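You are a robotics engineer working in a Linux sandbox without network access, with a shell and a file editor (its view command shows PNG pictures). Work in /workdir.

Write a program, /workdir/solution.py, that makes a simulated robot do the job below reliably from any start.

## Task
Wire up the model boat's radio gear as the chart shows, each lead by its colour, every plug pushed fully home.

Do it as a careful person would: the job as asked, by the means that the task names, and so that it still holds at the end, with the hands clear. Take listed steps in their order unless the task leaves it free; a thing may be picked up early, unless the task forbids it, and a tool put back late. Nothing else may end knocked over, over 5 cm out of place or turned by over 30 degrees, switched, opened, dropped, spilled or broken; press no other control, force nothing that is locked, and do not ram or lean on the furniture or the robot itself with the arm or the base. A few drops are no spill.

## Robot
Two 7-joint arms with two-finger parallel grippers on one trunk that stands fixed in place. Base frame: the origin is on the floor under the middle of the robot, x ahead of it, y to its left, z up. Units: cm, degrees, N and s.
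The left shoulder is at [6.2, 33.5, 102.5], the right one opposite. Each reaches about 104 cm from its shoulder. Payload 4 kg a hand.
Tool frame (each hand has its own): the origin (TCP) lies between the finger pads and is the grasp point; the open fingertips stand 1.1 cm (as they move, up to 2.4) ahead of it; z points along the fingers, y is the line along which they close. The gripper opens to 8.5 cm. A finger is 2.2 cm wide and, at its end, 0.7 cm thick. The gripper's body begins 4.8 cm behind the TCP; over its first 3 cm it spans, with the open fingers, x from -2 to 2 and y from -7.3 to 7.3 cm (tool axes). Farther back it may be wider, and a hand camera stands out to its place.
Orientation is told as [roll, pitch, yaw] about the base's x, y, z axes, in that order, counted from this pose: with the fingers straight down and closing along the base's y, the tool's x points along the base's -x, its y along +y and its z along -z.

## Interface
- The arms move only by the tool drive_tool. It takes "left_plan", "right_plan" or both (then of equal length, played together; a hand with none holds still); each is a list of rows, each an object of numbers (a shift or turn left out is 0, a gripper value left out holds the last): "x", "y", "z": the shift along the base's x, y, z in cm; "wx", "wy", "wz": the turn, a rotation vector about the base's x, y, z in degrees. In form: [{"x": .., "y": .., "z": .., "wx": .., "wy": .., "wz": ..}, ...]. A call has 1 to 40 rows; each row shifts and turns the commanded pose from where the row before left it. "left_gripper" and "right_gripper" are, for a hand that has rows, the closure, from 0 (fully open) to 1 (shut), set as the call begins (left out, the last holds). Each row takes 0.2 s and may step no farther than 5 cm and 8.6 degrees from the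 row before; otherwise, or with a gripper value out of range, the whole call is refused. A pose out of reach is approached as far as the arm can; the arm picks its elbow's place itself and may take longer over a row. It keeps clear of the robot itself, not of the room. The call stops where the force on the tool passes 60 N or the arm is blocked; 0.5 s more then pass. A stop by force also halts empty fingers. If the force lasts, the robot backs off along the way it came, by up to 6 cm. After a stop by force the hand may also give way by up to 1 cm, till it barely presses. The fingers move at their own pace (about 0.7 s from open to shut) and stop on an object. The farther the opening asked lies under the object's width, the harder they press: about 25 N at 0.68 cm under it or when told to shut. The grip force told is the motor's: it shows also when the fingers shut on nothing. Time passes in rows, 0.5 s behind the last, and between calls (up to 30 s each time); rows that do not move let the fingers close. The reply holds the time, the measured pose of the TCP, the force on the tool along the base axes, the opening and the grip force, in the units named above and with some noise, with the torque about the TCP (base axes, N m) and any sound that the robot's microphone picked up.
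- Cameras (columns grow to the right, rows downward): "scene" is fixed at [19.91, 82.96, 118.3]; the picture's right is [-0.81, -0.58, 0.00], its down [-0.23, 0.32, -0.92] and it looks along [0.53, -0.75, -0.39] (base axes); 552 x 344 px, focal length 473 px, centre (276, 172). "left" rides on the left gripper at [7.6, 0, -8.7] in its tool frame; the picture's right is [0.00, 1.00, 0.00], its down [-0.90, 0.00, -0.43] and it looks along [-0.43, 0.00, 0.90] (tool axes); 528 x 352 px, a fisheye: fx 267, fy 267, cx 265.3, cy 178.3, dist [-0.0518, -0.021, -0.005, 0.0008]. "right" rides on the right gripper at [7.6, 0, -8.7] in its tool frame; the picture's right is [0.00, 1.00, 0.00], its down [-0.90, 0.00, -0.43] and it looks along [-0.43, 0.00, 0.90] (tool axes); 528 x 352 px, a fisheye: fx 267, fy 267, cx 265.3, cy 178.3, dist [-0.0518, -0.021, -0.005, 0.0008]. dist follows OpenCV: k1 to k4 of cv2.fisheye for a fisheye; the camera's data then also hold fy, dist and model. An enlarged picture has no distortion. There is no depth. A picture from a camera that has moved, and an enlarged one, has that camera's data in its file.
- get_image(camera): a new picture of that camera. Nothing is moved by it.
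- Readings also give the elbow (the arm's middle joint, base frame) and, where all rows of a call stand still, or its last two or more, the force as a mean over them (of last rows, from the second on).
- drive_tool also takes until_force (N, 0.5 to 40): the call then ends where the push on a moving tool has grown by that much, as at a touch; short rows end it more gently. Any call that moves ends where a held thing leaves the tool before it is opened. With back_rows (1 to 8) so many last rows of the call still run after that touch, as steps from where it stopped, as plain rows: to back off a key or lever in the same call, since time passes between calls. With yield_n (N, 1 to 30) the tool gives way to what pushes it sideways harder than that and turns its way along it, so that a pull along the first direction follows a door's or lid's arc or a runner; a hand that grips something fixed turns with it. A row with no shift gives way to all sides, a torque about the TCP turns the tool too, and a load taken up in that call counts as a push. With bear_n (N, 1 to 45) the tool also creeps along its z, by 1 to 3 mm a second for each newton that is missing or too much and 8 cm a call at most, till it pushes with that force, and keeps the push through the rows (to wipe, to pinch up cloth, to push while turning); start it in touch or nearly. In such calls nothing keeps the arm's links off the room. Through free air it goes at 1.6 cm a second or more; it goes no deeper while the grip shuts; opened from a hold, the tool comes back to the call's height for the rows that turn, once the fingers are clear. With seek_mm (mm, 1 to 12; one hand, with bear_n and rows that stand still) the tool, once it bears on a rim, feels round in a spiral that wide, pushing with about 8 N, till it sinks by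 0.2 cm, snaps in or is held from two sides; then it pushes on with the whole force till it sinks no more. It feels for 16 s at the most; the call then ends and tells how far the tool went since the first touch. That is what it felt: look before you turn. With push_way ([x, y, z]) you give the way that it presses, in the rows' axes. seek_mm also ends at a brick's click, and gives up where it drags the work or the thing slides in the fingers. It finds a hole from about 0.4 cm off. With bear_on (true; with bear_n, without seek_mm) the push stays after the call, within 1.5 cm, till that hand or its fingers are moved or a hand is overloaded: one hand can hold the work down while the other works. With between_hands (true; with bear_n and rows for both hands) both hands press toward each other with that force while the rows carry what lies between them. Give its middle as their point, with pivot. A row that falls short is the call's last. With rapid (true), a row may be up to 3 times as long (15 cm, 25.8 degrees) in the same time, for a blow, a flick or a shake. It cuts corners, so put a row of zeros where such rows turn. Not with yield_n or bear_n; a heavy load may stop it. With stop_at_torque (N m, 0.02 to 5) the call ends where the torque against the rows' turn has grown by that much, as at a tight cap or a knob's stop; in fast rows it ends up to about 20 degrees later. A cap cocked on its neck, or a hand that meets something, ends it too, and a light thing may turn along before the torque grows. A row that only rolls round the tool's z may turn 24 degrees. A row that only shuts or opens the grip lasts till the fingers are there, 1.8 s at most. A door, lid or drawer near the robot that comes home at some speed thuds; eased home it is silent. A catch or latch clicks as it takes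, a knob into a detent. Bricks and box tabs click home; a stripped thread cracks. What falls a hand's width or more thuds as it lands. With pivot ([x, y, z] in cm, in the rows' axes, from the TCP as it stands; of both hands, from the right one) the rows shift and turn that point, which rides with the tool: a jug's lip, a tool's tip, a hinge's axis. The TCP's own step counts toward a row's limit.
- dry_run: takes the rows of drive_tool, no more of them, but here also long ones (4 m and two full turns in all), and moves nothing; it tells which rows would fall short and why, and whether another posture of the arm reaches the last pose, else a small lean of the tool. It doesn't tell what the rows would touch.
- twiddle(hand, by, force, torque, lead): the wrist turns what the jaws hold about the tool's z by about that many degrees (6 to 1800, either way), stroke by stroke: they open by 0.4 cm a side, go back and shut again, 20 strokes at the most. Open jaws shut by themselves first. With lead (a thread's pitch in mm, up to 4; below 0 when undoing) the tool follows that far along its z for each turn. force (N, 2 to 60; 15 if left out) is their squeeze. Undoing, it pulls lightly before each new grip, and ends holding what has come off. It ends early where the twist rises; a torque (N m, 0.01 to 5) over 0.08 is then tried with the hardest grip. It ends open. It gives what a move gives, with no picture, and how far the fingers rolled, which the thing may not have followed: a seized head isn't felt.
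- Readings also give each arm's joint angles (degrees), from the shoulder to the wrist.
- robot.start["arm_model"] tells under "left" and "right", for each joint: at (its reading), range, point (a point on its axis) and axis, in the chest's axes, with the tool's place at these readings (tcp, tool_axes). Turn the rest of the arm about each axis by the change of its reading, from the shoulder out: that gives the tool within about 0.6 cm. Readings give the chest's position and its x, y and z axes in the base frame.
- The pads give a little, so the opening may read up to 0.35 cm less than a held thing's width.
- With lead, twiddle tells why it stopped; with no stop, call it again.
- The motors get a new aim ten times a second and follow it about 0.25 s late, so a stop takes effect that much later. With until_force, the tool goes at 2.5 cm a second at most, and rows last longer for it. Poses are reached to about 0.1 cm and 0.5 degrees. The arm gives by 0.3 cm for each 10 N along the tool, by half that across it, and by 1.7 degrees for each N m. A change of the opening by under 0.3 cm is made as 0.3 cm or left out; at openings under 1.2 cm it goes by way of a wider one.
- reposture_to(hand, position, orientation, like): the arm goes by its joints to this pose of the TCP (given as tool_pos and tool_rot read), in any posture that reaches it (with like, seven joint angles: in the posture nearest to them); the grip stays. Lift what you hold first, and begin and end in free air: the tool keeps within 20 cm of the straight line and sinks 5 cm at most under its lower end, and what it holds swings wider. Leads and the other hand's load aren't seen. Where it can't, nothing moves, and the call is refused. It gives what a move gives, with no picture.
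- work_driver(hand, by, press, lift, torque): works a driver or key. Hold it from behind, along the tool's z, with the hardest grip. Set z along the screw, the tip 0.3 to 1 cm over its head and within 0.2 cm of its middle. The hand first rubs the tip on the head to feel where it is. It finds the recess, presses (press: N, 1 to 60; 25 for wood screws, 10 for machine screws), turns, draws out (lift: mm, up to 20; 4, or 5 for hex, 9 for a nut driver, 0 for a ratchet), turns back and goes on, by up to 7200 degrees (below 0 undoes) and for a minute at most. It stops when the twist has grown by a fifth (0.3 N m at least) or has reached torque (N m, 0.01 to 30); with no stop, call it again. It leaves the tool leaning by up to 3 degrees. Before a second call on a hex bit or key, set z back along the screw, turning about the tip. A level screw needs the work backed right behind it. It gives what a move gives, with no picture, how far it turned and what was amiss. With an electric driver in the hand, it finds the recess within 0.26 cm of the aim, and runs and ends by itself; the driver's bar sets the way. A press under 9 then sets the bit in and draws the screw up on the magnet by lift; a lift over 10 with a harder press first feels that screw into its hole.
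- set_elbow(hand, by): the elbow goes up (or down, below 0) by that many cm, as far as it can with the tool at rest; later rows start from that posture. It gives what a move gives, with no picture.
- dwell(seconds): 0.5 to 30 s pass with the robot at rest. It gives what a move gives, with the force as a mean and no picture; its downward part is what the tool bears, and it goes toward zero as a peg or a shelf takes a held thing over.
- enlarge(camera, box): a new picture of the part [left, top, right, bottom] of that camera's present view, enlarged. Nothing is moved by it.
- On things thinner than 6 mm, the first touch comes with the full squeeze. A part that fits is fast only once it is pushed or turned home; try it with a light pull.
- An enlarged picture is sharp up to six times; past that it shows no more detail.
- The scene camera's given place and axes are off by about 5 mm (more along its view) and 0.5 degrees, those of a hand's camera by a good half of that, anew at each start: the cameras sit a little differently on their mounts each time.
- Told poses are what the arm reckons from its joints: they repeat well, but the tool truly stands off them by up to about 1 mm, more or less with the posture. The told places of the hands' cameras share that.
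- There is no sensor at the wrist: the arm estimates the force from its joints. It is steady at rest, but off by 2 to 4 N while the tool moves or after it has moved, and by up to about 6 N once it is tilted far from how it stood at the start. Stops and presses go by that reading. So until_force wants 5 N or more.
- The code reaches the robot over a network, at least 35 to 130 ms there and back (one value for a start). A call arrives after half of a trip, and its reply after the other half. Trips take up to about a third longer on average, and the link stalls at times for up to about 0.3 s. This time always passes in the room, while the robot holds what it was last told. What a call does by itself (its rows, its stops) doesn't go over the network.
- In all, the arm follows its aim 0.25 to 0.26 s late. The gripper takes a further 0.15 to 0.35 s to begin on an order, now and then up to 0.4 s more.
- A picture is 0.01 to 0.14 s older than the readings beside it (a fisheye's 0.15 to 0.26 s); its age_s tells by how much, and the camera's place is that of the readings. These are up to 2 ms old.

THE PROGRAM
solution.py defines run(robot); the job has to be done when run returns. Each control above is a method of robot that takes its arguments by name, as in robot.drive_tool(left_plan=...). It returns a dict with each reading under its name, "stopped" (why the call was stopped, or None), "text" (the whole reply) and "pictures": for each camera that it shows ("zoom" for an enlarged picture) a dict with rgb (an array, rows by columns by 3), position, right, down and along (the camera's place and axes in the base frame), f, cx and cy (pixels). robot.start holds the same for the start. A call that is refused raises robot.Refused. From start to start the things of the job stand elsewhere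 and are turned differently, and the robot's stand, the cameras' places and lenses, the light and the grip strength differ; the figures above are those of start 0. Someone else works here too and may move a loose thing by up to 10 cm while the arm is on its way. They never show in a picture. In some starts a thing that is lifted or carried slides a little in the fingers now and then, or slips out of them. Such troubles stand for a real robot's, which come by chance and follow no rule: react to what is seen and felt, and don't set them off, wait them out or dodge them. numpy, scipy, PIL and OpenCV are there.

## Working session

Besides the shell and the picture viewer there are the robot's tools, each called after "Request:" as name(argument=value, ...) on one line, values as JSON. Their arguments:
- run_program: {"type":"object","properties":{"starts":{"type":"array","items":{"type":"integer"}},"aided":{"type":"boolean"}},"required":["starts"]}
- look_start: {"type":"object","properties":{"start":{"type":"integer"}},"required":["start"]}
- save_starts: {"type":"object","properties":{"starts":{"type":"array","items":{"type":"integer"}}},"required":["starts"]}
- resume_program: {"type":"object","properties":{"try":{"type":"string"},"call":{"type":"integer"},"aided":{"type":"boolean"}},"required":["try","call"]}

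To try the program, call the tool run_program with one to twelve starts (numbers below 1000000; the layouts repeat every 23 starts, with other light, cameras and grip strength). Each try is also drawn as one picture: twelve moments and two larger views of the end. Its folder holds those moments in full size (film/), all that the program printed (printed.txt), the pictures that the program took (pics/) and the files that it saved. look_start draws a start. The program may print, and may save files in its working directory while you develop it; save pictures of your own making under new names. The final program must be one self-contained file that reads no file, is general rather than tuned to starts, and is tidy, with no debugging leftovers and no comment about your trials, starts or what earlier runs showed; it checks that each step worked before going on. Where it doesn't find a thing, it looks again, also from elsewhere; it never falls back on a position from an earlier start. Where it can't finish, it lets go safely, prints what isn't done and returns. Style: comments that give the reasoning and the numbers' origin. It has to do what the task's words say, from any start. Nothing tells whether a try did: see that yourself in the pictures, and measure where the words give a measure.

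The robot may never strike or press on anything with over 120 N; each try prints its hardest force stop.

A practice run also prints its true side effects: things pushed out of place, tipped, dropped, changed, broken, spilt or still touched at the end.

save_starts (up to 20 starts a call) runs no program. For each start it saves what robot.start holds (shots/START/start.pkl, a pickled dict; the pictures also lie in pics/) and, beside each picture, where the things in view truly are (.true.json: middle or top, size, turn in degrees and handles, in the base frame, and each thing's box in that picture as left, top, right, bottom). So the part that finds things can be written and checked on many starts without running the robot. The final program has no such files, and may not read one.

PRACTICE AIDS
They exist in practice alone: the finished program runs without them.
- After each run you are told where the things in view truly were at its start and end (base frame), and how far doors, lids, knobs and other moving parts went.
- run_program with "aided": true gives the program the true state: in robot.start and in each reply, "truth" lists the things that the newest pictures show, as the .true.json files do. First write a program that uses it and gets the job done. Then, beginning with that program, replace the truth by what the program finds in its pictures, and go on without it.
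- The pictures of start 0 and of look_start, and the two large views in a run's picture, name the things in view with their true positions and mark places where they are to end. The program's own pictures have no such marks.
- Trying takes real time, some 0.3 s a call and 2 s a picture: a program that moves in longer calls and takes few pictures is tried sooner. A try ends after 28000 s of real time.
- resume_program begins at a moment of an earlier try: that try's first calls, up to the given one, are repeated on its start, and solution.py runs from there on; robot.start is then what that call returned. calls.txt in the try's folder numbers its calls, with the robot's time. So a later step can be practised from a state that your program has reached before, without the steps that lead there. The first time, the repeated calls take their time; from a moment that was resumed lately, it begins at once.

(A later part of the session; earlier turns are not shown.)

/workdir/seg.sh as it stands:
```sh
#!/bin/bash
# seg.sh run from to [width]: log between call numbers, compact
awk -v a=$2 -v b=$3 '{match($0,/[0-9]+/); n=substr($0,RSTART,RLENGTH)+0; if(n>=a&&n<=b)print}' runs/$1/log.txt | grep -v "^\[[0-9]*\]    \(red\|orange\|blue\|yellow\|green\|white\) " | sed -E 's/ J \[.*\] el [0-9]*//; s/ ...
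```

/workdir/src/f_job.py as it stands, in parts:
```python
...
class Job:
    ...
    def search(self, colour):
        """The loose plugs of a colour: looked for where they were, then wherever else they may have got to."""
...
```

View /workdir/v/a.png

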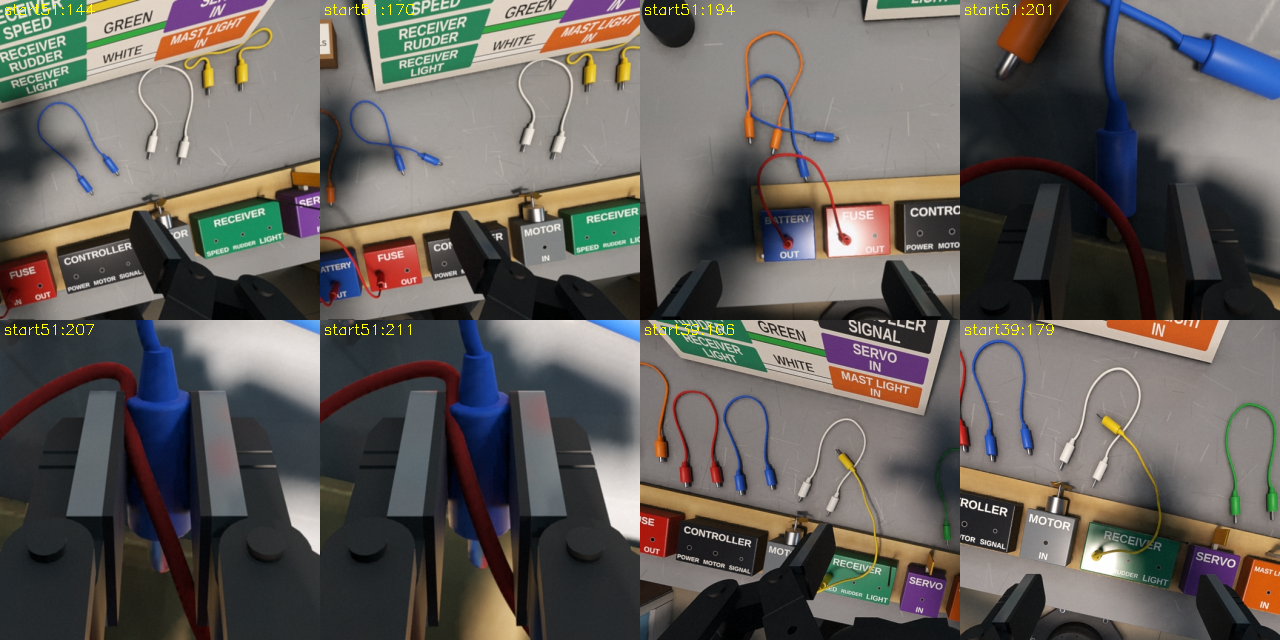

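```bash
cd /workdir && cat > v/sw2.py <<'E'
import sys,re,glob,numpy as np
rows=[]
for pre in sys.argv[1:]:
  for f in sorted(glob.glob(f'runs/{pre}_*/log.txt')):
    L=[l for l in open(f) if not l.startswith('  <')]
    col=None; last=None
    for i,l in enumerate(L):
        m=re.search(r'(CONNECT|SHIFT|FETCH) (\w+)',l)
        if m: col=m.group(2)
        m=re.search(r'hold ([\d.-]+) \[(.*?)\] ([\d.-]+) => \[(.*?)\] ([\d.-]+)',l)
        if m: last=(float(m.group(1)),np.array(m.group(2).split(),float),float(m.group(3)),np.array(m.group(4).split(),float),float(m.group(5)))
        m=re.search(r'wall \[(.*?)\] (-?\d+) (\d+)',l)
        if m and i+2<len(L) and 'swivel' in L[i+1]:
            b=last; before=(b[3],b[4]) if b[0]>0.38 else (b[1],b[2])
            s=re.search(r'swivel ([\d.-]+) ([\d.-]+) \[(.*?)\]',L[i+1])
            j=i+2
            while j+1<len(L) and ' hold ' in L[j+1] and int(re.search(r'\d+',L[j+1]).group())-int(re.search(r'\d+',L[j]).group())==2: j+=1
            a=re.search(r'hold ([\d.-]+) \[(.*?)\] ([\d.-]+) => \[(.*?)\] ([\d.-]+)',L[j])
            if not a: continue
            at=np.array(a.group(4).split(),float); t=float(a.group(5))
            pin=np.array([-np.cos(np.radians(t)),0,np.sin(np.radians(t))]); free=1.3-(np.array([-1.1,0,2.4])-at)@pin
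            rows.append((before[1],int(m.group(3)),before[1]+int(m.group(3)),col in('red','orange','blue'),t,free,float(s.group(1)),float(s.group(2)),float(s.group(3).split()[0]),f.split('/')[1],re.search(r'\d+',l).group()))
rows.sort(key=lambda r:r[2])
ok=lambda r: 6<=r[4]<33 and 0.05<r[5]<1.4
for lo,hi in ((0,30),(30,36),(36,42),(42,48),(48,70)):
  for p in (True,False):
    R=[r for r in rows if lo<=r[2]<hi and r[3]==p]
    if R: print(lo,hi,'power' if p else 'signal',len(R),'ok',sum(map(ok,R)),'tilt0 %.0f'%np.mean([r[0] for r in R]),'tilt %.1f±%.1f free %.2f±%.2f'%(np.mean([r[4] for r in R]),np.std([r[4] for r in R]),np.mean([r[5] for r in R]),np.std([r[5] for r in R])))
for r in rows:
    if not ok(r): print('  t0 %.0f lean %d pitch %.0f power %d -> %.0f free %.2f pushed %.1f togo %.2f F %.0f %s %s'%r)
E
python3 v/sw2.py 022 026; ./seg.sh 026_start53 403 700 150 | grep -v "^ <" | grep -v "option\|hang\|close\|touch"
```

```text
0 30 power 1 ok 0 tilt0 -15 tilt 5.1±0.0 free 0.16±0.00
0 30 signal 9 ok 5 tilt0 -15 tilt 24.4±10.9 free 0.47±0.33
30 36 power 1 ok 1 tilt0 -6 tilt 9.0±0.0 free 0.48±0.00
30 36 signal 10 ok 9 tilt0 -10 tilt 18.3±10.5 free 0.62±0.20
36 42 power 7 ok 7 tilt0 -4 tilt 13.3±2.7 free 0.53±0.08
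36 42 signal 11 ok 11 tilt0 -2 tilt 13.8±2.5 free 0.59±0.08
42 48 power 53 ok 52 tilt0 -3 tilt 13.4±2.8 free 0.54±0.18
42 48 signal 48 ok 45 tilt0 -2 tilt 15.0±4.5 free 0.59±0.14
48 70 power 1 ok 1 tilt0 -9 tilt 13.8±0.0 free 0.64±0.00
48 70 signal 1 ok 1 tilt0 2 tilt 8.7±0.0 free 0.82±0.00
  t0 -16 lean 40 pitch 24 power 0 -> 46 free 0.52 pushed 3.0 togo -0.74 F 11 022_start24 607
  t0 -16 lean 40 pitch 24 power 0 -> 1 free 0.57 pushed 2.6 togo 0.03 F 20 026_start42 584
  t0 -15 lean 40 pitch 25 power 1 -> 5 free 0.16 pushed 2.7 togo -0.05 F 19 026_start39 464
  t0 -14 lean 40 pitch 26 power 0 -> 23 free 0.04 pushed 2.6 togo -0.88 F 5 026_start43 569
  t0 -12 lean 40 pitch 28 power 0 -> 25 free 0.05 pushed 2.2 togo -0.69 F 4 026_start44 587
  t0 -7 lean 40 pitch 33 power 0 -> 45 free 1.09 pushed 2.6 togo -0.58 F 9 022_start38 464
  t0 4 lean 40 pitch 44 power 0 -> 25 free 0.01 pushed 0.8 togo -0.16 F 1 026_start53 1011
  t0 -8 lean 52 pitch 44 power 0 -> 34 free 0.97 pushed 2.6 togo -0.04 F 8 022_start24 225
  t0 5 lean 40 pitch 45 power 1 -> 26 free -0.48 pushed 1.4 togo -0.47 F 4 026_start39 483
  t0 -12 lean 58 pitch 46 power 0 -> 4 free 0.40 pushed 2.2 togo -0.44 F 4 026_start53 997
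[403] SHIFT green right [74.71 -22.08 74.57 322.36 0. ] -15 to [77.34 -23.58 74.57 322.36 0. ]
[411] hold 0.49 [-0.51 -0. 1.98] -15.5 => [-0.45 0. 2. ] -14.1 
[422] CONNECT green SERVO IN right [71.31 -26.5 74.57 322.18 0. ] 14 []
[430] hold 0.6 [-0.5 -0. 2.2] 13.7 => [-0.41 -0.03 2.19] 13.9 
[436] hold 0.68 [-0.41 -0.03 2.19] 13.9 => [-0.8 0.01 2.24] 10.6 
[438] hold 0.65 [-0.41 -0.03 2.19] 13.9 => [-0.78 0.01 2.23] 10.4 
[440] hold 0.62 [-0.41 -0.03 2.19] 13.9 => [-0.78 0.01 2.23] 10.4 
[445] hold 0.64 [-0.78 0.01 2.23] 10.4 => [-0.81 0.03 2.24] 10.5 
[445] hole [0.2 0.09 0. ] low -0.0 [-0.81 0.03 2.23] F [-1.6 -0.9 -0.8]
[449] first [0.04 -0.03 -0.69] 
[450] push {'snap'} [0.07 -0.02 -1.52] 90.2 
[466] LAYOUT SERVO IN [77.33 -2.23 74.57 -147.52 0. ]
[497] hold 0.37 [-0.37 0. 2.16] 15.0 => [-0.13 -0.02 2.12] 24.3 
[499] hold 0.36 [-0.37 0. 2.16] 15.0 => [-0.14 -0. 2.14] 24.3 
[501] hold 0.35 [-0.37 0. 2.16] 15.0 => [-0.17 0.02 2.13] 24.7 
[507] hold 0.5 [-0.37 0. 2.16] 15.0 => [-0.24 -0. 2.15] 18.6 
[512] hold 0.43 [-0.24 -0. 2.15] 18.6 => [-0.06 0. 2.12] 25.4 
[512] hole [0.11 0.08 0. ] low 0.87 [-0.49 0. 2.68] F [-1. 0. -1.6]
[516] first [0.01 -0.05 0.02] 
[517] seek [0.1 0.28 -0.72] 89.1 set() 
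[518] push set() [0.2 0.27 -1.37] 90.7 
[519] push set() [0.3 0.27 -1.39] 91.7 
[520] push set() [0.07 0.25 -1.47] 86.4 
[525] hold 0.21 [-0.49 0. 2.68] 25.4 => [-0.57 -0.02 2.71] 24.1 
[527] hold 0.13 [-0.49 0. 2.68] 25.4 => [-0.67 0. 2.76] 25.0 
[529] hold 0.17 [-0.49 0. 2.68] 25.4 => [-0.5 -0. 2.67] 23.9 
[533] hold 0.22 [-0.49 0. 2.68] 25.4 => [-0.53 -0.01 2.7 ] 24.1 
[533] hole None low -0.87 [-0.09 0. 2.16] F [-0.7 -1.5 -0.4]
[537] hold 0.2 [-0.09 0. 2.16] 25.4 => [-0.93 0.06 2.68] 31.2 
[539] hold 0.19 [-0.09 0. 2.16] 25.4 => [-0.98 0.05 2.71] 31.5 
[541] hold 0.18 [-0.09 0. 2.16] 25.4 => [-1.01 0.04 2.73] 31.7 
[545] hold 0.21 [-0.09 0. 2.16] 25.4 => [-0.13 -0.03 2.19] 25.8 
[545] hole None low -0.68 [0.32 0. 1.63] F [-2.2 -1.5 2.2]
[549] first [0.03 -0.09 -0.2 ] 
[550] seek [0.08 -0.21 0.3 ] 89.9 set() 
[553] trouble: the green plug slipped out
[553] SETBACK the green plug slipped out
[561] CONNECT green SERVO IN right [75.06 -3.2 74.75 257.83 8.49] 18 []
[570] hold 0.64 [-0.4 -0. 1.89] 18.3 => [-0.47 -0.03 1.96] 18.6 
[576] hold 0.64 [-0.47 -0.03 1.96] 18.6 => [-0.48 -0.01 1.99] 18.3 
[581] hold 0.43 [-0.48 -0.01 1.99] 18.3 => [-0.59 0.02 1.97] 13.3 
[581] hole None low 0.17 [-0.72 0.02 2.11] F [-1.5 -0.7 -0.4]
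[585] hold 0.62 [-0.72 0.02 2.11] 13.3 => [-0.63 0.04 2.16] 17.8 
[590] hold 0.66 [-0.63 0.04 2.16] 17.8 => [-0.61 0.01 2.16] 17.8 
[590] hole [0.19 0.09 0. ] low 0.07 [-0.67 0.01 2.23] F [-1. -0.3 -1.3]
[594] first [0.04 0.02 -0.36] 
[595] push {'snap'} [0.05 0.03 -1.48] 90.1 
[638] LAYOUT SERVO IN [77.34 -23.23 74.57 147.53 0. ]
[667] hold 0.51 [-0.37 0. 2.16] 15.0 => [-0.37 -0.17 2.17] 14.2 
[673] hold 0.59 [-0.37 -0.17 2.17] 14.2 => [-0.31 -0.01 2.15] 11.6 
[678] hold 0.44 [-0.31 -0.01 2.15] 11.6 => [-0.07 0.01 2.13] 20.7 
[678] hole [0.2 0.1 0. ] low 0.67 [-0.54 0.01 2.73] F [-1.6 0.3 -0.2]
[682] first [-0.03 0.05 -0.18] 
[683] seek [-0.13 -0.16 -0.5 ] 89.1 set() 
[684] push set() [0.14 -0.14 -0.73] 90.3 
[685] push set() [0.27 -0.11 -0.86] 91.1 
[686] push set() [0.41 -0.04 -1.37] 86.4 
[689] trouble: the green plug does not go into SERVO IN
[696] SETBACK the green plug does not go into SERVO IN
```

```bash
cd /workdir && python3 pv.py 4 320 026_start53 466 484 490 495 507 512 581 638 667 673 678 702; ./seg.sh 026_start53 668 689 150 | grep "^ <"
```

```text
 <668> r n=6 [70.29,-1.83,87.23] [-3.1,12.6,106.7] F [-0.2,-0.8,-0.7] g 1.28 27.4 
 <669> r n=15 [69.95,-12.72,89.48] [0.2,7.8,-161.8] F [-0.1,-0.2,-1.0] g 1.28 27.8 
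 <670> 1136.8 set_e r n=0 [69.95,-12.72,89.47] [0.2,7.8,-161.9] F [0.0,-0.1,-1.1] g 1.28 28.3 
 <671> r n=10 [66.43,-14.01,88.55] [0.0,60.1,-161.8] F [0.0,-0.1,-1.0] g 1.28 27.3 
 <672> r n=5 [60.9,-13.1,88.19] [1.1,74.3,-167.2] F [-0.9,-0.4,-2.3] g 1.28 27.9 
 <674> r n=4 [59.84,-12.87,86.05] [0.0,77.0,-167.9] F [-1.5,-1.4,-1.0] g 1.28 27.7 
 <675> r n=11 [59.69,-12.84,82.25] [0.0,77.0,-167.8] F [-0.3,-1.6,-2.1] g 1.28 27.8 
 <676> r n=10 [59.8,-12.9,81.91] [-0.1,77.3,-168.4] F [-1.4,-0.2,0.4] g 1.28 27.8 STOP 
 <677> r n=1 [59.8,-12.89,81.92] [0.0,76.8,-168.2] F [-1.6,0.3,-0.2] g 1.28 27.2 
 <679> r n=2 [59.79,-12.9,82.39] [0.1,76.7,-168.2] F [-1.6,-0.2,-0.9] g 1.28 27.4 
 <680> r n=5 [58.9,-13.01,82.88] [-0.4,68.2,-168.2] F [-0.8,-1.0,-0.7] g 1.28 28.4 
 <681> r n=11 [58.82,-12.94,82.18] [-0.4,67.7,-168.2] F [-2.0,0.1,0.9] g 1.28 28.2 STOP 
 <682> r n=1 [58.83,-12.94,82.18] [-0.4,67.7,-168.2] F [-1.7,0.3,0.7] g 1.28 27.5 
 <683> r n=3 [58.67,-13.14,81.83] [0.6,68.4,-167.9] F [1.0,-3.9,8.1] g 1.28 28.0 ['the right tool went since the first touch: [-0.15,-0.2,-0.32]']
 <684> r n=6 [58.85,-13.11,81.55] [-0.1,69.6,-169.1] F [7.0,-2.1,19.0] g 1.28 28.1 
 <685> r n=6 [58.92,-13.08,81.39] [-0.2,70.4,-169.4] F [6.1,-2.3,19.0] g 1.28 28.0 
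 <686> r n=6 [59.4,-12.95,81.07] [-0.2,65.7,-169.4] F [7.5,-0.7,17.0] g 1.28 27.8 
 <687> r n=2 [59.3,-12.97,81.07] [-0.2,64.9,-169.3] F [4.8,0.5,9.0] g 1.28 28.0 
 <688> r n=6 [58.73,-12.93,82.79] [-0.2,63.7,-169.0] F [-1.5,-0.3,-2.8] g 1.28 28.2 
 <689> r n=4 [58.73,-12.94,86.72] [-0.1,63.7,-169.0] F [-1.0,0.0,-1.3] g 1.28 28.2 
```

View /workdir/v/a.png

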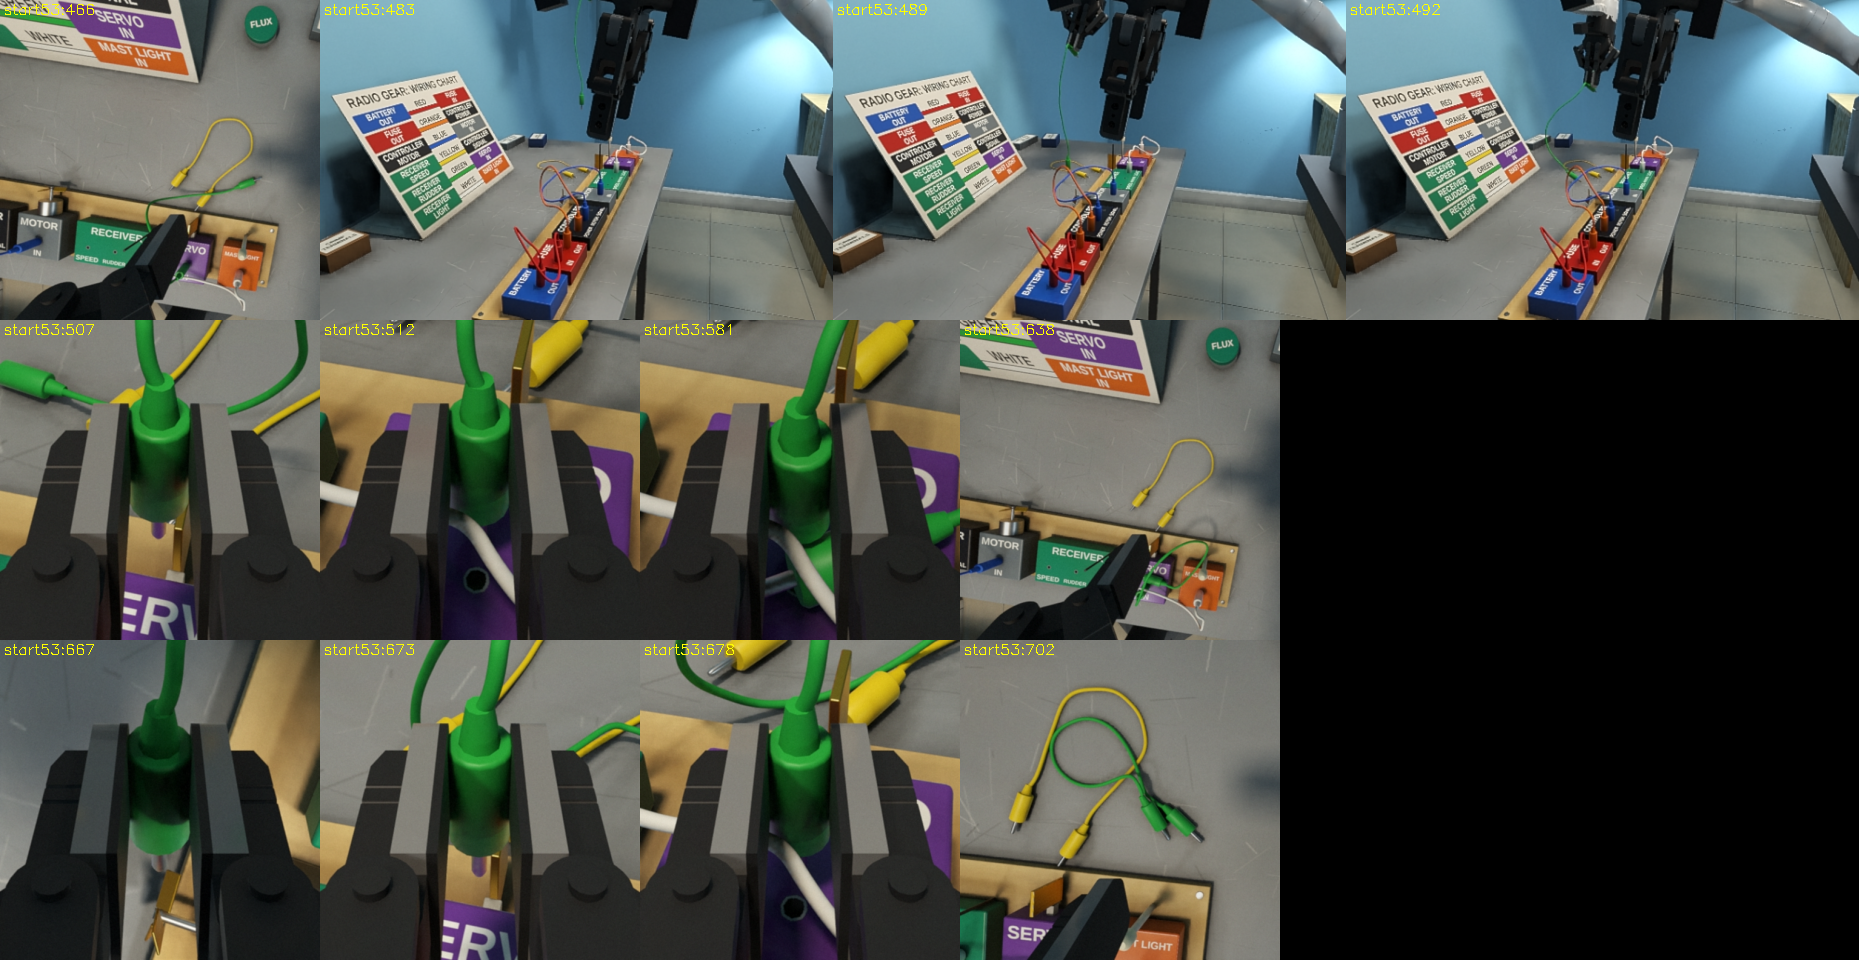

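```bash
cd /workdir && cat > v/td.py <<'E'
import sys,re,glob,numpy as np
from collections import defaultdict
rows=[]
for pre in sys.argv[1:]:
  for f in sorted(glob.glob(f'runs/{pre}_*/log.txt')):
    L=[l for l in open(f) if not l.startswith('  <')]
    sock=None
    for i,l in enumerate(L):
        m=re.search(r'CONNECT \w+ ([A-Z ]+) (left|right)',l) or re.search(r'(?:LAYOUT|REPLUG) ([A-Z ]+?)\s*(\[|$)',l)
        if m: sock=m.group(1)
        m=re.search(r'hole (None|\[.*?\]) low ([\d.-]+)',l)
        if m:
            a=re.search(r'hold ([\d.-]+) \[(.*?)\] ([\d.-]+) => \[(.*?)\] ([\d.-]+)',L[i-1])
            b,c=np.array(a.group(2).split(),float),np.array(a.group(4).split(),float)
            t0,t1=float(a.group(3)),float(a.group(5))
            tip=lambda at,t: at+2.5*np.array([-np.cos(np.radians(t)),0,np.sin(np.radians(t))])
            nxt=' '.join(x.split()[1] for x in L[i+1:i+6] if x.split()[1] in('first','seek','push'))
            n=0
            for x in L[i+1:i+7]:
                if x.split()[1] not in('first','seek','push'): break
                n+=1; snap='snap' in x
            rows.append((sock,float(a.group(1)),t1-t0,*(tip(c,t1)-tip(b,t0)),float(m.group(2)),m.group(1)=='None',n,n and snap,f.split('/')[1],re.search(r'\d+',l).group()))
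A=np.array([r[1:7] for r in rows])
print(len(rows),'score,dtilt,dx,dy,dz,low'); print(np.percentile(A,[1,5,50,95,99],axis=0).round(2))
d=defaultdict(list)
for r in rows: d[r[0]].append(r[6])
print({k:(round(float(np.median(v)),2),round(float(np.std(v)),2)) for k,v in d.items()})
for r in rows:
    if abs(r[2])>4 or abs(r[6])>0.4 or r[8]!=2 or not r[9]: print('%-17s s%.2f dt %5.1f d[%5.2f %5.2f %5.2f] low %5.2f nohole %d n %d snap %d %s %s'%r)
E
python3 v/td.py 022 026
```

```text
337 score,dtilt,dx,dy,dz,low
[[ 0.37 -4.93 -0.17 -0.06 -0.22 -0.39]
 [ 0.54 -2.5  -0.1  -0.04 -0.12 -0.18]
 [ 0.62 -0.3  -0.02  0.   -0.01  0.06]
 [ 0.69  0.32  0.05  0.04  0.03  0.37]
 [ 0.73  5.14  0.2   0.06  0.21  0.62]]
{'MOTOR IN': (-0.1, 0.13), 'CONTROLLER MOTOR': (0.04, 0.12), 'BATTERY OUT': (-0.09, 0.09), 'FUSE IN': (0.03, 0.07), 'SERVO IN': (0.19, 0.31), 'RECEIVER RUDDER': (0.14, 0.12), 'RECEIVER SPEED': (0.2, 0.14), 'CONTROLLER SIGNAL': (0.09, 0.18), 'FUSE OUT': (0.02, 0.09), 'CONTROLLER POWER': (0.01, 0.13), 'RECEIVER LIGHT': (0.15, 0.14), 'MAST LIGHT IN': (0.08, 0.13)}
FUSE OUT          s0.59 dt   3.6 d[ 0.09  0.03  0.17] low  0.10 nohole 0 n 3 snap 1 022_start23 579
BATTERY OUT       s0.55 dt  -8.2 d[-0.37 -0.01 -0.28] low -0.03 nohole 0 n 2 snap 1 022_start24 427
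CONTROLLER MOTOR  s0.61 dt  -2.5 d[-0.05  0.06 -0.13] low -0.06 nohole 0 n 4 snap 1 022_start26 209
CONTROLLER SIGNAL s0.59 dt   1.0 d[ 0.05  0.03  0.04] low  0.06 nohole 0 n 4 snap 0 022_start26 328
FUSE IN           s0.65 dt  -0.4 d[-0.04 -0.01 -0.02] low  0.02 nohole 0 n 3 snap 1 022_start26 393
CONTROLLER MOTOR  s0.67 dt  -2.0 d[ 0.00 -0.01 -0.11] low  0.07 nohole 0 n 3 snap 1 022_start27 122
FUSE IN           s0.61 dt  -0.2 d[-0.07  0.03  0.01] low  0.06 nohole 0 n 3 snap 1 022_start27 301
MOTOR IN          s0.63 dt  -2.0 d[-0.04  0.01 -0.12] low -0.43 nohole 0 n 3 snap 1 022_start29 461
RECEIVER SPEED    s0.65 dt   0.0 d[ 0.02  0.01  0.01] low  0.50 nohole 0 n 2 snap 1 022_start31 200
CONTROLLER MOTOR  s0.63 dt  -0.3 d[ 0.03  0.04 -0.01] low  0.41 nohole 0 n 2 snap 1 022_start31 344
BATTERY OUT       s0.58 dt  -2.1 d[-0.04  0.00 -0.10] low -0.01 nohole 0 n 3 snap 1 022_start33 87
FUSE OUT          s0.58 dt  -2.1 d[-0.06  0.00 -0.11] low -0.05 nohole 0 n 3 snap 1 022_start33 488
CONTROLLER SIGNAL s0.55 dt  -0.6 d[ 0.05 -0.03 -0.04] low  0.66 nohole 0 n 2 snap 1 022_start33 694
MOTOR IN          s0.64 dt  -0.6 d[-0.02  0.02 -0.04] low -0.20 nohole 1 n 0 snap 0 022_start34 486
FUSE IN           s0.66 dt  -0.3 d[ 0.01 -0.02 -0.01] low  0.03 nohole 0 n 3 snap 1 022_start36 297
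CONTROLLER MOTOR  s0.61 dt  -2.2 d[-0.05  0.00 -0.10] low -0.06 nohole 0 n 3 snap 1 022_start37 112
MAST LIGHT IN     s0.68 dt  -2.3 d[-0.06 -0.01 -0.10] low -0.00 nohole 0 n 3 snap 1 022_start37 922
BATTERY OUT       s0.62 dt  -0.8 d[ 0.04  0.00 -0.04] low -0.01 nohole 1 n 0 snap 0 026_start39 902
RECEIVER LIGHT    s0.64 dt  -0.1 d[ 0.01 -0.01  0.01] low  0.45 nohole 0 n 2 snap 1 026_start40 290
MAST LIGHT IN     s0.67 dt   0.0 d[ 0.02 -0.01  0.00] low -0.13 nohole 0 n 3 snap 1 026_start41 183
RECEIVER LIGHT    s0.61 dt   0.0 d[ 0.03  0.00  0.01] low  0.19 nohole 0 n 3 snap 1 026_start41 219
SERVO IN          s0.61 dt  -1.2 d[ 0.07  0.00 -0.11] low -0.28 nohole 0 n 4 snap 1 026_start41 268
SERVO IN          s0.62 dt  -4.8 d[-0.20  0.04 -0.15] low  0.11 nohole 0 n 2 snap 1 026_start41 401
CONTROLLER POWER  s0.61 dt  -1.2 d[-0.03  0.00 -0.06] low -0.12 nohole 0 n 3 snap 1 026_start41 539
CONTROLLER MOTOR  s0.62 dt  -2.3 d[-0.08  0.05 -0.10] low  0.02 nohole 0 n 3 snap 1 026_start42 89
MOTOR IN          s0.61 dt  -5.1 d[-0.12  0.02 -0.27] low -0.38 nohole 0 n 2 snap 1 026_start42 187
CONTROLLER POWER  s0.61 dt  -1.7 d[-0.07  0.02 -0.07] low -0.04 nohole 0 n 3 snap 1 026_start42 473
RECEIVER LIGHT    s0.69 dt  -0.1 d[-0.02 -0.01 -0.00] low  0.22 nohole 0 n 3 snap 1 026_start42 625
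CONTROLLER MOTOR  s0.60 dt  -2.6 d[-0.06 -0.04 -0.13] low  0.09 nohole 0 n 3 snap 1 026_start43 176
SERVO IN          s0.59 dt   0.4 d[ 0.04 -0.02  0.01] low  0.41 nohole 0 n 2 snap 1 026_start43 510
CONTROLLER MOTOR  s0.57 dt  -0.2 d[-0.00 -0.01 -0.01] low  0.25 nohole 0 n 3 snap 1 026_start44 115
MOTOR IN          s0.64 dt  -0.1 d[ 0.01 -0.04 -0.01] low  0.03 nohole 0 n 5 snap 1 026_start44 213
CONTROLLER SIGNAL s0.59 dt  -1.4 d[ 0.02 -0.03 -0.06] low  0.55 nohole 0 n 2 snap 1 026_start44 474
RECEIVER LIGHT    s0.61 dt  -2.5 d[-0.14  0.00 -0.01] low  0.55 nohole 0 n 2 snap 1 026_start44 613
BATTERY OUT       s0.59 dt  -3.9 d[-0.11  0.01 -0.19] low -0.04 nohole 0 n 3 snap 1 026_start51 89
BATTERY OUT       s0.57 dt  -2.5 d[ 0.02  0.00 -0.14] low -0.10 nohole 0 n 3 snap 1 026_start51 730
FUSE OUT          s0.61 dt  -1.9 d[ 0.02 -0.03 -0.10] low  0.08 nohole 0 n 3 snap 1 026_start51 780
MAST LIGHT IN     s0.70 dt  -0.2 d[-0.02  0.02  0.02] low  0.22 nohole 1 n 0 snap 0 026_start53 373
SERVO IN          s0.43 dt   6.8 d[ 0.29  0.00  0.24] low  0.87 nohole 0 n 5 snap 0 026_start53 512
SERVO IN          s0.22 dt  -1.3 d[-0.06 -0.01 -0.03] low -0.87 nohole 1 n 0 snap 0 026_start53 533
SERVO IN          s0.21 dt   0.4 d[-0.03 -0.03  0.05] low -0.68 nohole 1 n 2 snap 0 026_start53 545
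SERVO IN          s0.43 dt  -5.0 d[-0.17  0.03 -0.23] low  0.17 nohole 1 n 0 snap 0 026_start53 581
SERVO IN          s0.44 dt   9.1 d[ 0.35  0.02  0.36] low  0.67 nohole 0 n 5 snap 0 026_start53 678
SERVO IN          s0.48 dt  -6.6 d[-0.17 -0.02 -0.33] low  0.26 nohole 0 n 3 snap 1 026_start53 757
SERVO IN          s0.43 dt   6.0 d[ 0.24 -0.03  0.25] low  0.41 nohole 1 n 0 snap 0 026_start53 900
SERVO IN          s0.47 dt   7.3 d[ 0.37 -0.04  0.23] low  0.77 nohole 1 n 0 snap 0 026_start53 970
SERVO IN          s0.30 dt   0.5 d[ 0.04  0.00  0.01] low  0.35 nohole 1 n 0 snap 0 026_start53 1389
CONTROLLER MOTOR  s0.61 dt  -2.4 d[-0.05  0.03 -0.12] low  0.05 nohole 0 n 3 snap 1 026_start55 89
CONTROLLER MOTOR  s0.57 dt  -2.1 d[-0.03  0.02 -0.10] low  0.04 nohole 0 n 3 snap 1 026_start55 177
MOTOR IN          s0.65 dt  -0.3 d[-0.01  0.01 -0.01] low -0.14 nohole 0 n 3 snap 1 026_start55 214
BATTERY OUT       s0.65 dt   0.4 d[-0.01  0.02  0.02] low -0.15 nohole 0 n 3 snap 1 026_start55 479
FUSE OUT          s0.62 dt  -0.3 d[-0.03  0.03 -0.01] low  0.05 nohole 0 n 3 snap 1 026_start55 750
CONTROLLER POWER  s0.56 dt   0.1 d[-0.04  0.04  0.01] low  0.15 nohole 0 n 3 snap 1 026_start55 786
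```

```bash
cd /workdir && ./seg.sh 026_start53 755 790 140 | grep -v option; ./seg.sh 026_start39 112 119 140;  grep -h "<11[4-8]>" runs/026_start39/log.txt | cut -c1-260 | tail -2; python3 pv.py 4 320 026_start53 757 775 777 779 796 802 828 831
```

```text
 <755> r n=10 [60.02,-12.73,81.89] [-0.4,77.9,-168.4] F [-2.2,-0.1,-0.9] g 1.28 28.1 STOP 
 <756> r n=1 [60.02,-12.73,81.89] [-0.4,77.9,-168.4] F [-2.0,0.1,-1.1] g 1.28 27.8 
[757] hold 0.48 [-0.41 0.02 1.93] 10.9 => [-0.54 0. 1.89] 4.3 
[757] hole [0.21 0.11 0. ] low 0.26 [-0.75 0. 2.13] F [-2. 0.1 -1.1]
 <758> r n=2 [60.0,-12.75,82.45] [-0.4,77.9,-168.4] F [-0.3,-0.2,-1.8] g 1.28 27.7 
 <759> r n=4 [59.17,-12.96,82.21] [1.0,84.1,-166.9] F [-2.4,-0.7,-2.3] g 1.28 27.3 
 <760> r n=10 [59.09,-12.86,81.67] [0.7,84.2,-167.7] F [-1.2,-1.3,-0.5] g 1.28 27.1 STOP 
 <761> r n=1 [59.09,-12.87,81.67] [0.6,84.2,-167.8] F [-0.8,-0.8,-0.5] g 1.28 27.8 
[761] first [-0.05 0.05 -0.13] 
 <762> r n=3 [58.73,-13.02,80.88] [-1.4,86.0,-169.4] F [-1.0,0.0,0.7] g 1.28 27.7 STOP it sank and bears again,or is held from two sides; th
[762] seek [-0.3 -0.06 -0.85] 90.3 set() 
 <763> r n=6 [58.92,-12.96,80.17] [0.7,85.6,-167.4] F [-2.9,-1.3,12.6] g 1.28 27.9 ['heard: snap']
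[763] push {'snap'} [-0.13 -0.01 -1.58] 89.9 
 <764> r n=2 [58.96,-12.96,80.19] [-1.1,84.8,-169.3] F [2.1,0.0,1.9] g 1.28 28.0 
 <765> r n=1 [58.95,-12.96,80.19] [-1.0,84.8,-169.2] F [-1.3,-1.1,-2.3] g 2.56 0.0 
 <766> r n=6 [55.22,-13.72,80.78] [-0.7,84.3,-168.8] F [0.1,0.5,-1.6] g 2.56 0.1 
 <767> r n=15 [59.03,-12.23,95.94] [0.1,12.0,-158.3] F [0.1,-0.3,-1.6] g 2.56 0.1 
 <768> r n=7 [58.73,-24.46,95.18] [-0.2,20.0,-174.7] F [-1.0,-0.3,0.0] g 8.51 0.2 
 <770> r n=8 [70.0,-14.36,95.17] [0.2,19.9,-174.5] F [-1.4,-0.2,-0.8] g 8.51 0.0 
 <772> r n=9 [71.51,-32.25,95.19] [-0.2,19.8,-175.0] F [0.2,-0.8,-1.8] g 8.51 0.0 
 <774> r n=9 [61.91,-15.11,97.77] [0.1,20.4,-170.0] F [0.0,-0.5,-0.7] g 8.51 0.1 
 <776> r n=7 [72.04,-4.17,97.72] [0.1,19.8,-170.1] F [-1.1,-1.7,0.2] g 8.51 0.0 
 <778> r n=8 [75.24,-21.87,97.88] [-0.2,19.9,-170.0] F [-0.2,-1.2,-1.4] g 8.51 0.0 
[779] LAYOUT SERVO IN [77.34 -23.23 74.57 147.53 0. ]
 <780> r n=9 [66.92,-12.58,97.43] [0.1,8.1,-160.9] F [-1.6,0.1,0.0] g 8.51 0.1 
 <781> 1352.9 set_e r n=0 [66.93,-12.59,97.41] [0.1,8.1,-160.9] F [-1.6,0.0,-0.1] g 8.51 0.0 
 <782> r n=10 [63.34,-13.83,96.55] [-0.3,60.1,-161.3] F [-0.8,0.0,-2.4] g 8.51 0.1 
 <783> r n=7 [56.13,-13.55,90.45] [-0.4,74.9,-170.8] F [-1.0,-1.3,-0.9] g 8.51 0.1 
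 <784> r n=20 [56.56,-13.65,81.19] [-0.4,75.2,-168.3] F [-1.5,-1.0,-1.0] g 2.53 0.0 
 <785> r n=7 [58.93,-13.21,80.55] [-0.4,75.2,-168.3] F [-2.4,0.1,-0.7] g 2.56 0.2 
 <786> r n=1 [58.9,-12.99,80.65] [-1.4,75.2,-169.0] F [-2.7,1.5,-0.1] g 1.25 27.9 
 <787> r n=6 [58.98,-13.2,82.95] [-0.3,75.2,-168.2] F [-1.5,-1.1,-2.5] g 1.28 28.1 ['heard: pop']
 <788> r n=4 [58.73,-12.74,86.75] [-0.3,74.7,-167.6] F [-1.3,1.9,-1.7] g 0.19 28.0 STOP the held thing left the tool; the commanded pose is 
[788] trouble: the right hand did not get there (STOP the held thing left the tool; the commanded pose is now the measured one)
[788] SETBACK the right hand did not get there (STOP the held thing left the tool; the commanded pose is now the measured one)
 <789> r n=1 [58.79,-12.94,86.85] [-0.3,74.8,-168.1] F [-2.1,0.0,-1.9] g 2.5 0.0 
 <790> r n=14 [62.52,-11.53,95.89] [-0.2,12.0,-158.8] F [-3.5,-0.3,-2.6] g 2.5 0.0 
 <112> r n=7 [58.88,-7.05,80.24] [-0.9,75.0,-165.2] F [-1.5,1.9,0.5] g 2.48 0.0 
 <113> r n=1 [58.86,-6.98,80.14] [-1.1,75.0,-165.3] F [-1.6,2.8,0.6] g 1.28 24.6 
 <114> r n=6 [58.91,-7.06,82.6] [-0.9,75.0,-165.2] F [-1.6,1.4,-1.9] g 1.28 24.3 ['heard: pop']
 <115> r n=4 [58.86,-7.04,86.6] [0.4,74.7,-163.9] F [-1.6,2.3,-1.1] g 1.28 24.9 
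 <116> r n=14 [62.49,-5.23,96.02] [0.1,12.5,-153.7] F [0.5,0.8,0.1] g 1.28 24.9 
 <117> r n=20 [70.83,-1.86,100.38] [-1.4,14.3,153.2] F [-0.3,0.7,-1.0] g 1.28 24.3 
 <118> r n=20 [77.87,0.6,103.99] [-27.2,10.3,106.6] F [-2.1,0.9,-2.0] g 1.28 24.6 
[118] trouble: the right hand did not get there (out of reach)
 <119> r n=5 [76.94,0.12,103.85] [-24.3,10.9,111.9] F [-0.1,0.7,-0.8] g 1.28 25.0 
  <117> 186.6 drive r n=20 [70.83, -1.86, 100.38] [-1.4, 14.3, 153.2] F [-0.3, 0.7, -1.0] g 1.28 24.3 J [32, 58, 11, 20, 0, 92, -53] el 124  
  <118> 191.1 drive r n=20 [77.87, 0.6, 103.99] [-27.2, 10.3, 106.6] F [-2.1, 0.9, -2.0] g 1.28 24.6 J [34, 57, 17, 21, -1, 76, -98] el 124  
```

View /workdir/v/a.png

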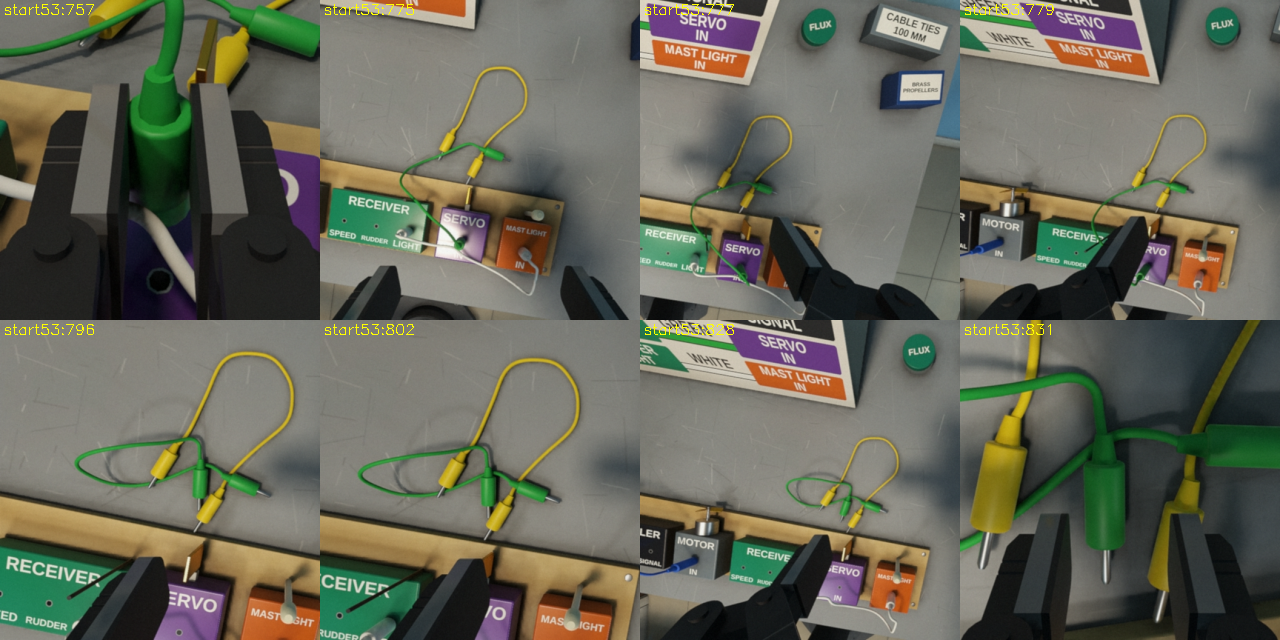

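```bash
cd /workdir && cat > v/seq.py <<'E'
import sys,re,glob,numpy as np
from collections import Counter,defaultdict
LEAD={"BATTERY OUT":"red","FUSE IN":"red","FUSE OUT":"orange","CONTROLLER POWER":"orange","CONTROLLER MOTOR":"blue","MOTOR IN":"blue","RECEIVER SPEED":"yellow","CONTROLLER SIGNAL":"yellow","RECEIVER RUDDER":"green","SERVO IN":"green","RECEIVER LIGHT":"white","MAST LIGHT IN":"white"}
C=defaultdict(list)
for pre in sys.argv[1:]:
  for f in sorted(glob.glob(f'runs/{pre}_*/log.txt')):
    S=defaultdict(str); col=None
    for l in open(f):
        if l.startswith('  <'): continue
        m=re.search(r'\] (CONNECT|SHIFT|FETCH|WAIT) (\w+)',l)
        if m:
            col=m.group(2); c=m.group(1)[0]
            if c=='S':
                a,b=[np.array(x.split(),float) for x in re.findall(r'\[([-\d. ]+ [-\d. ]+)\]',l)]
                c='S' if np.linalg.norm((a-b)[:2])<9 else 'Z'
            S[col]+=c
        m=re.search(r'\] (LAYOUT|REPLUG) ([A-Z ]+?)\s*(\[|$)',l)
        if m: col=LEAD[m.group(2)]; S[col]+=m.group(1)[0]
        if 'SETBACK' in l and col and 'out of the way' not in l: S[col]+='!'
    for c,s in S.items(): C[s].append(f.split('/')[1].replace('_start',':')+c[0])
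for s,v in sorted(C.items(),key=lambda kv:(-len(kv[1]),len(kv[0]))): print(len(v),s,' '.join(v) if len(v)<7 else '')
E
python3 v/seq.py 022 026
```

```text
64 CC 
33 SCC 
6 CLC 026:39o 026:42b 026:45r 026:55b 026:55w 026:60y
4 CFC 022:24r 022:27y 022:34r 022:35b
4 CFLC 022:24b 022:29w 022:31o 022:34g
3 ZCC 022:31r 022:34o 022:35y
3 C!CC 022:24y 022:24w 026:43w
2 SCLC 022:33o 026:44b
1 WCC 026:51o
1 CC!C 022:36b
1 ZCLC 026:43b
1 CFC!C 022:27g
1 C!WCC 022:29y
1 ZCFLC 022:31y
1 ZC!CC 026:39w
1 Z!SCC 026:40o
1 WFCLC 026:41r
1 SCC!CR 026:39b
1 ZCLFLC 026:40w
1 ZZS!CC 026:51b
1 CL!FSCC 026:41g
1 CCF!ZCC 026:51r
1 SCC!F!LC 022:23o
1 CC!C!FLC 022:38g
1 CL!ZFSCC 026:48b
1 WFCL!ZFCC 026:53y
1 C!WFSCF!LC 022:38w
1 CL!CL!CLFC 026:39y
1 CLFLLLR!FR!C 022:37y
1 ZWFFCF!LLLLFC!C 022:38r
1 SCL!CL!FCL!F!Z!ZCL!C!ZFFCC 026:53g
```

```bash
cd /workdir && cat off.py; cat sub.py; cat v/flat.py | head -40; ls runs/026_start40 | head -20
```

```text
import sys,glob,pickle,time,json,numpy as np,pv
exec(''.join(open(f).read() for f in sorted(glob.glob('src/[a-e]_*.py'))))
np.set_printoptions(precision=2,suppress=True,linewidth=200)
def note(*a): print(*a)
def keep(*a): pass
def cal(run): return pickle.load(open(glob.glob(f'runs/{run}/k*_cal.pkl')[0],'rb'))
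def view(run,n,hand):
    c=cal(run); v=View(pv.pic(run,n),c['mounts'][hand]); v.gain=c['gains'][hand]; return v
def kept(run,name): return [(int(f.split('/')[-1][1:].split('_')[0]),pickle.load(open(f,'rb'))) for f in sorted(glob.glob(f'runs/{run}/k*_{name}.pkl'))]
def draw(v,plug,im=None,col=(0,255,0)):
    im=v.rgb[:,:,::-1].copy() if im is None else im
    u=plug.pin; s=unit(np.cross(u,plug.at-v.at)); m=np.cross(u,s); L=PIN_LENGTH[plug.colour in POWER_LEADS]
    a=np.linspace(0,2*np.pi,24)[:,None]
    for t,r in ((1.3,.63),(-1.3,.6),(-2.3,.25),(1.3+L-.03,0.1)):
        for p in v.project(plug.at+t*u+r*(np.cos(a)*s+np.sin(a)*m)): cv2.circle(im,(int(p[0]),int(p[1])),1,col,-1)
    return im
def sub(f, *pairs):
    s=open(f).read()
    for a,b in pairs:
        assert s.count(a)==1,(f,a,s.count(a))
        s=s.replace(a,b)
    open(f,'w').write(s)
def cut(f,a,b,new):
    s=open(f).read(); i=s.index(a); j=s.index(b,i) if b else len(s); open(f,'w').write(s[:i]+new+s[j:])
import sys; sys.path.insert(0,'.')
from off import *
ims=[]
for a in sys.argv[1:]:
    run,i=a.split(':'); c=cal(run); board=Board(c['board']); F=pv.files(run)
    n,k=kept(run,'look')[int(i)]
    m=[m for m in F if m<=n][-2]
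    v=view(run,m,k['hand']); g=level_grid(np.r_[k['spot'][:2]+[5,0],board.table+.4],20,0.1)
    ims.append(pv.tile(v.sample(v.rgb,g)[::-1,::-1,::-1][60:340].copy(),280,a))
pv.montage(ims,3)
calls.txt
film
film.png
k025_calib.pkl
k028_cal.pkl
k035_look.pkl
k041_look.pkl
k049_look.pkl
k056_look.pkl
k062_look.pkl
k070_hold.pkl
k081_look.pkl
k089_hold.pkl
k106_hold.pkl
k110_hold.pkl
k130_look.pkl
k139_hold.pkl
k146_hold.pkl
k166_look.pkl
k172_look.pkl
```

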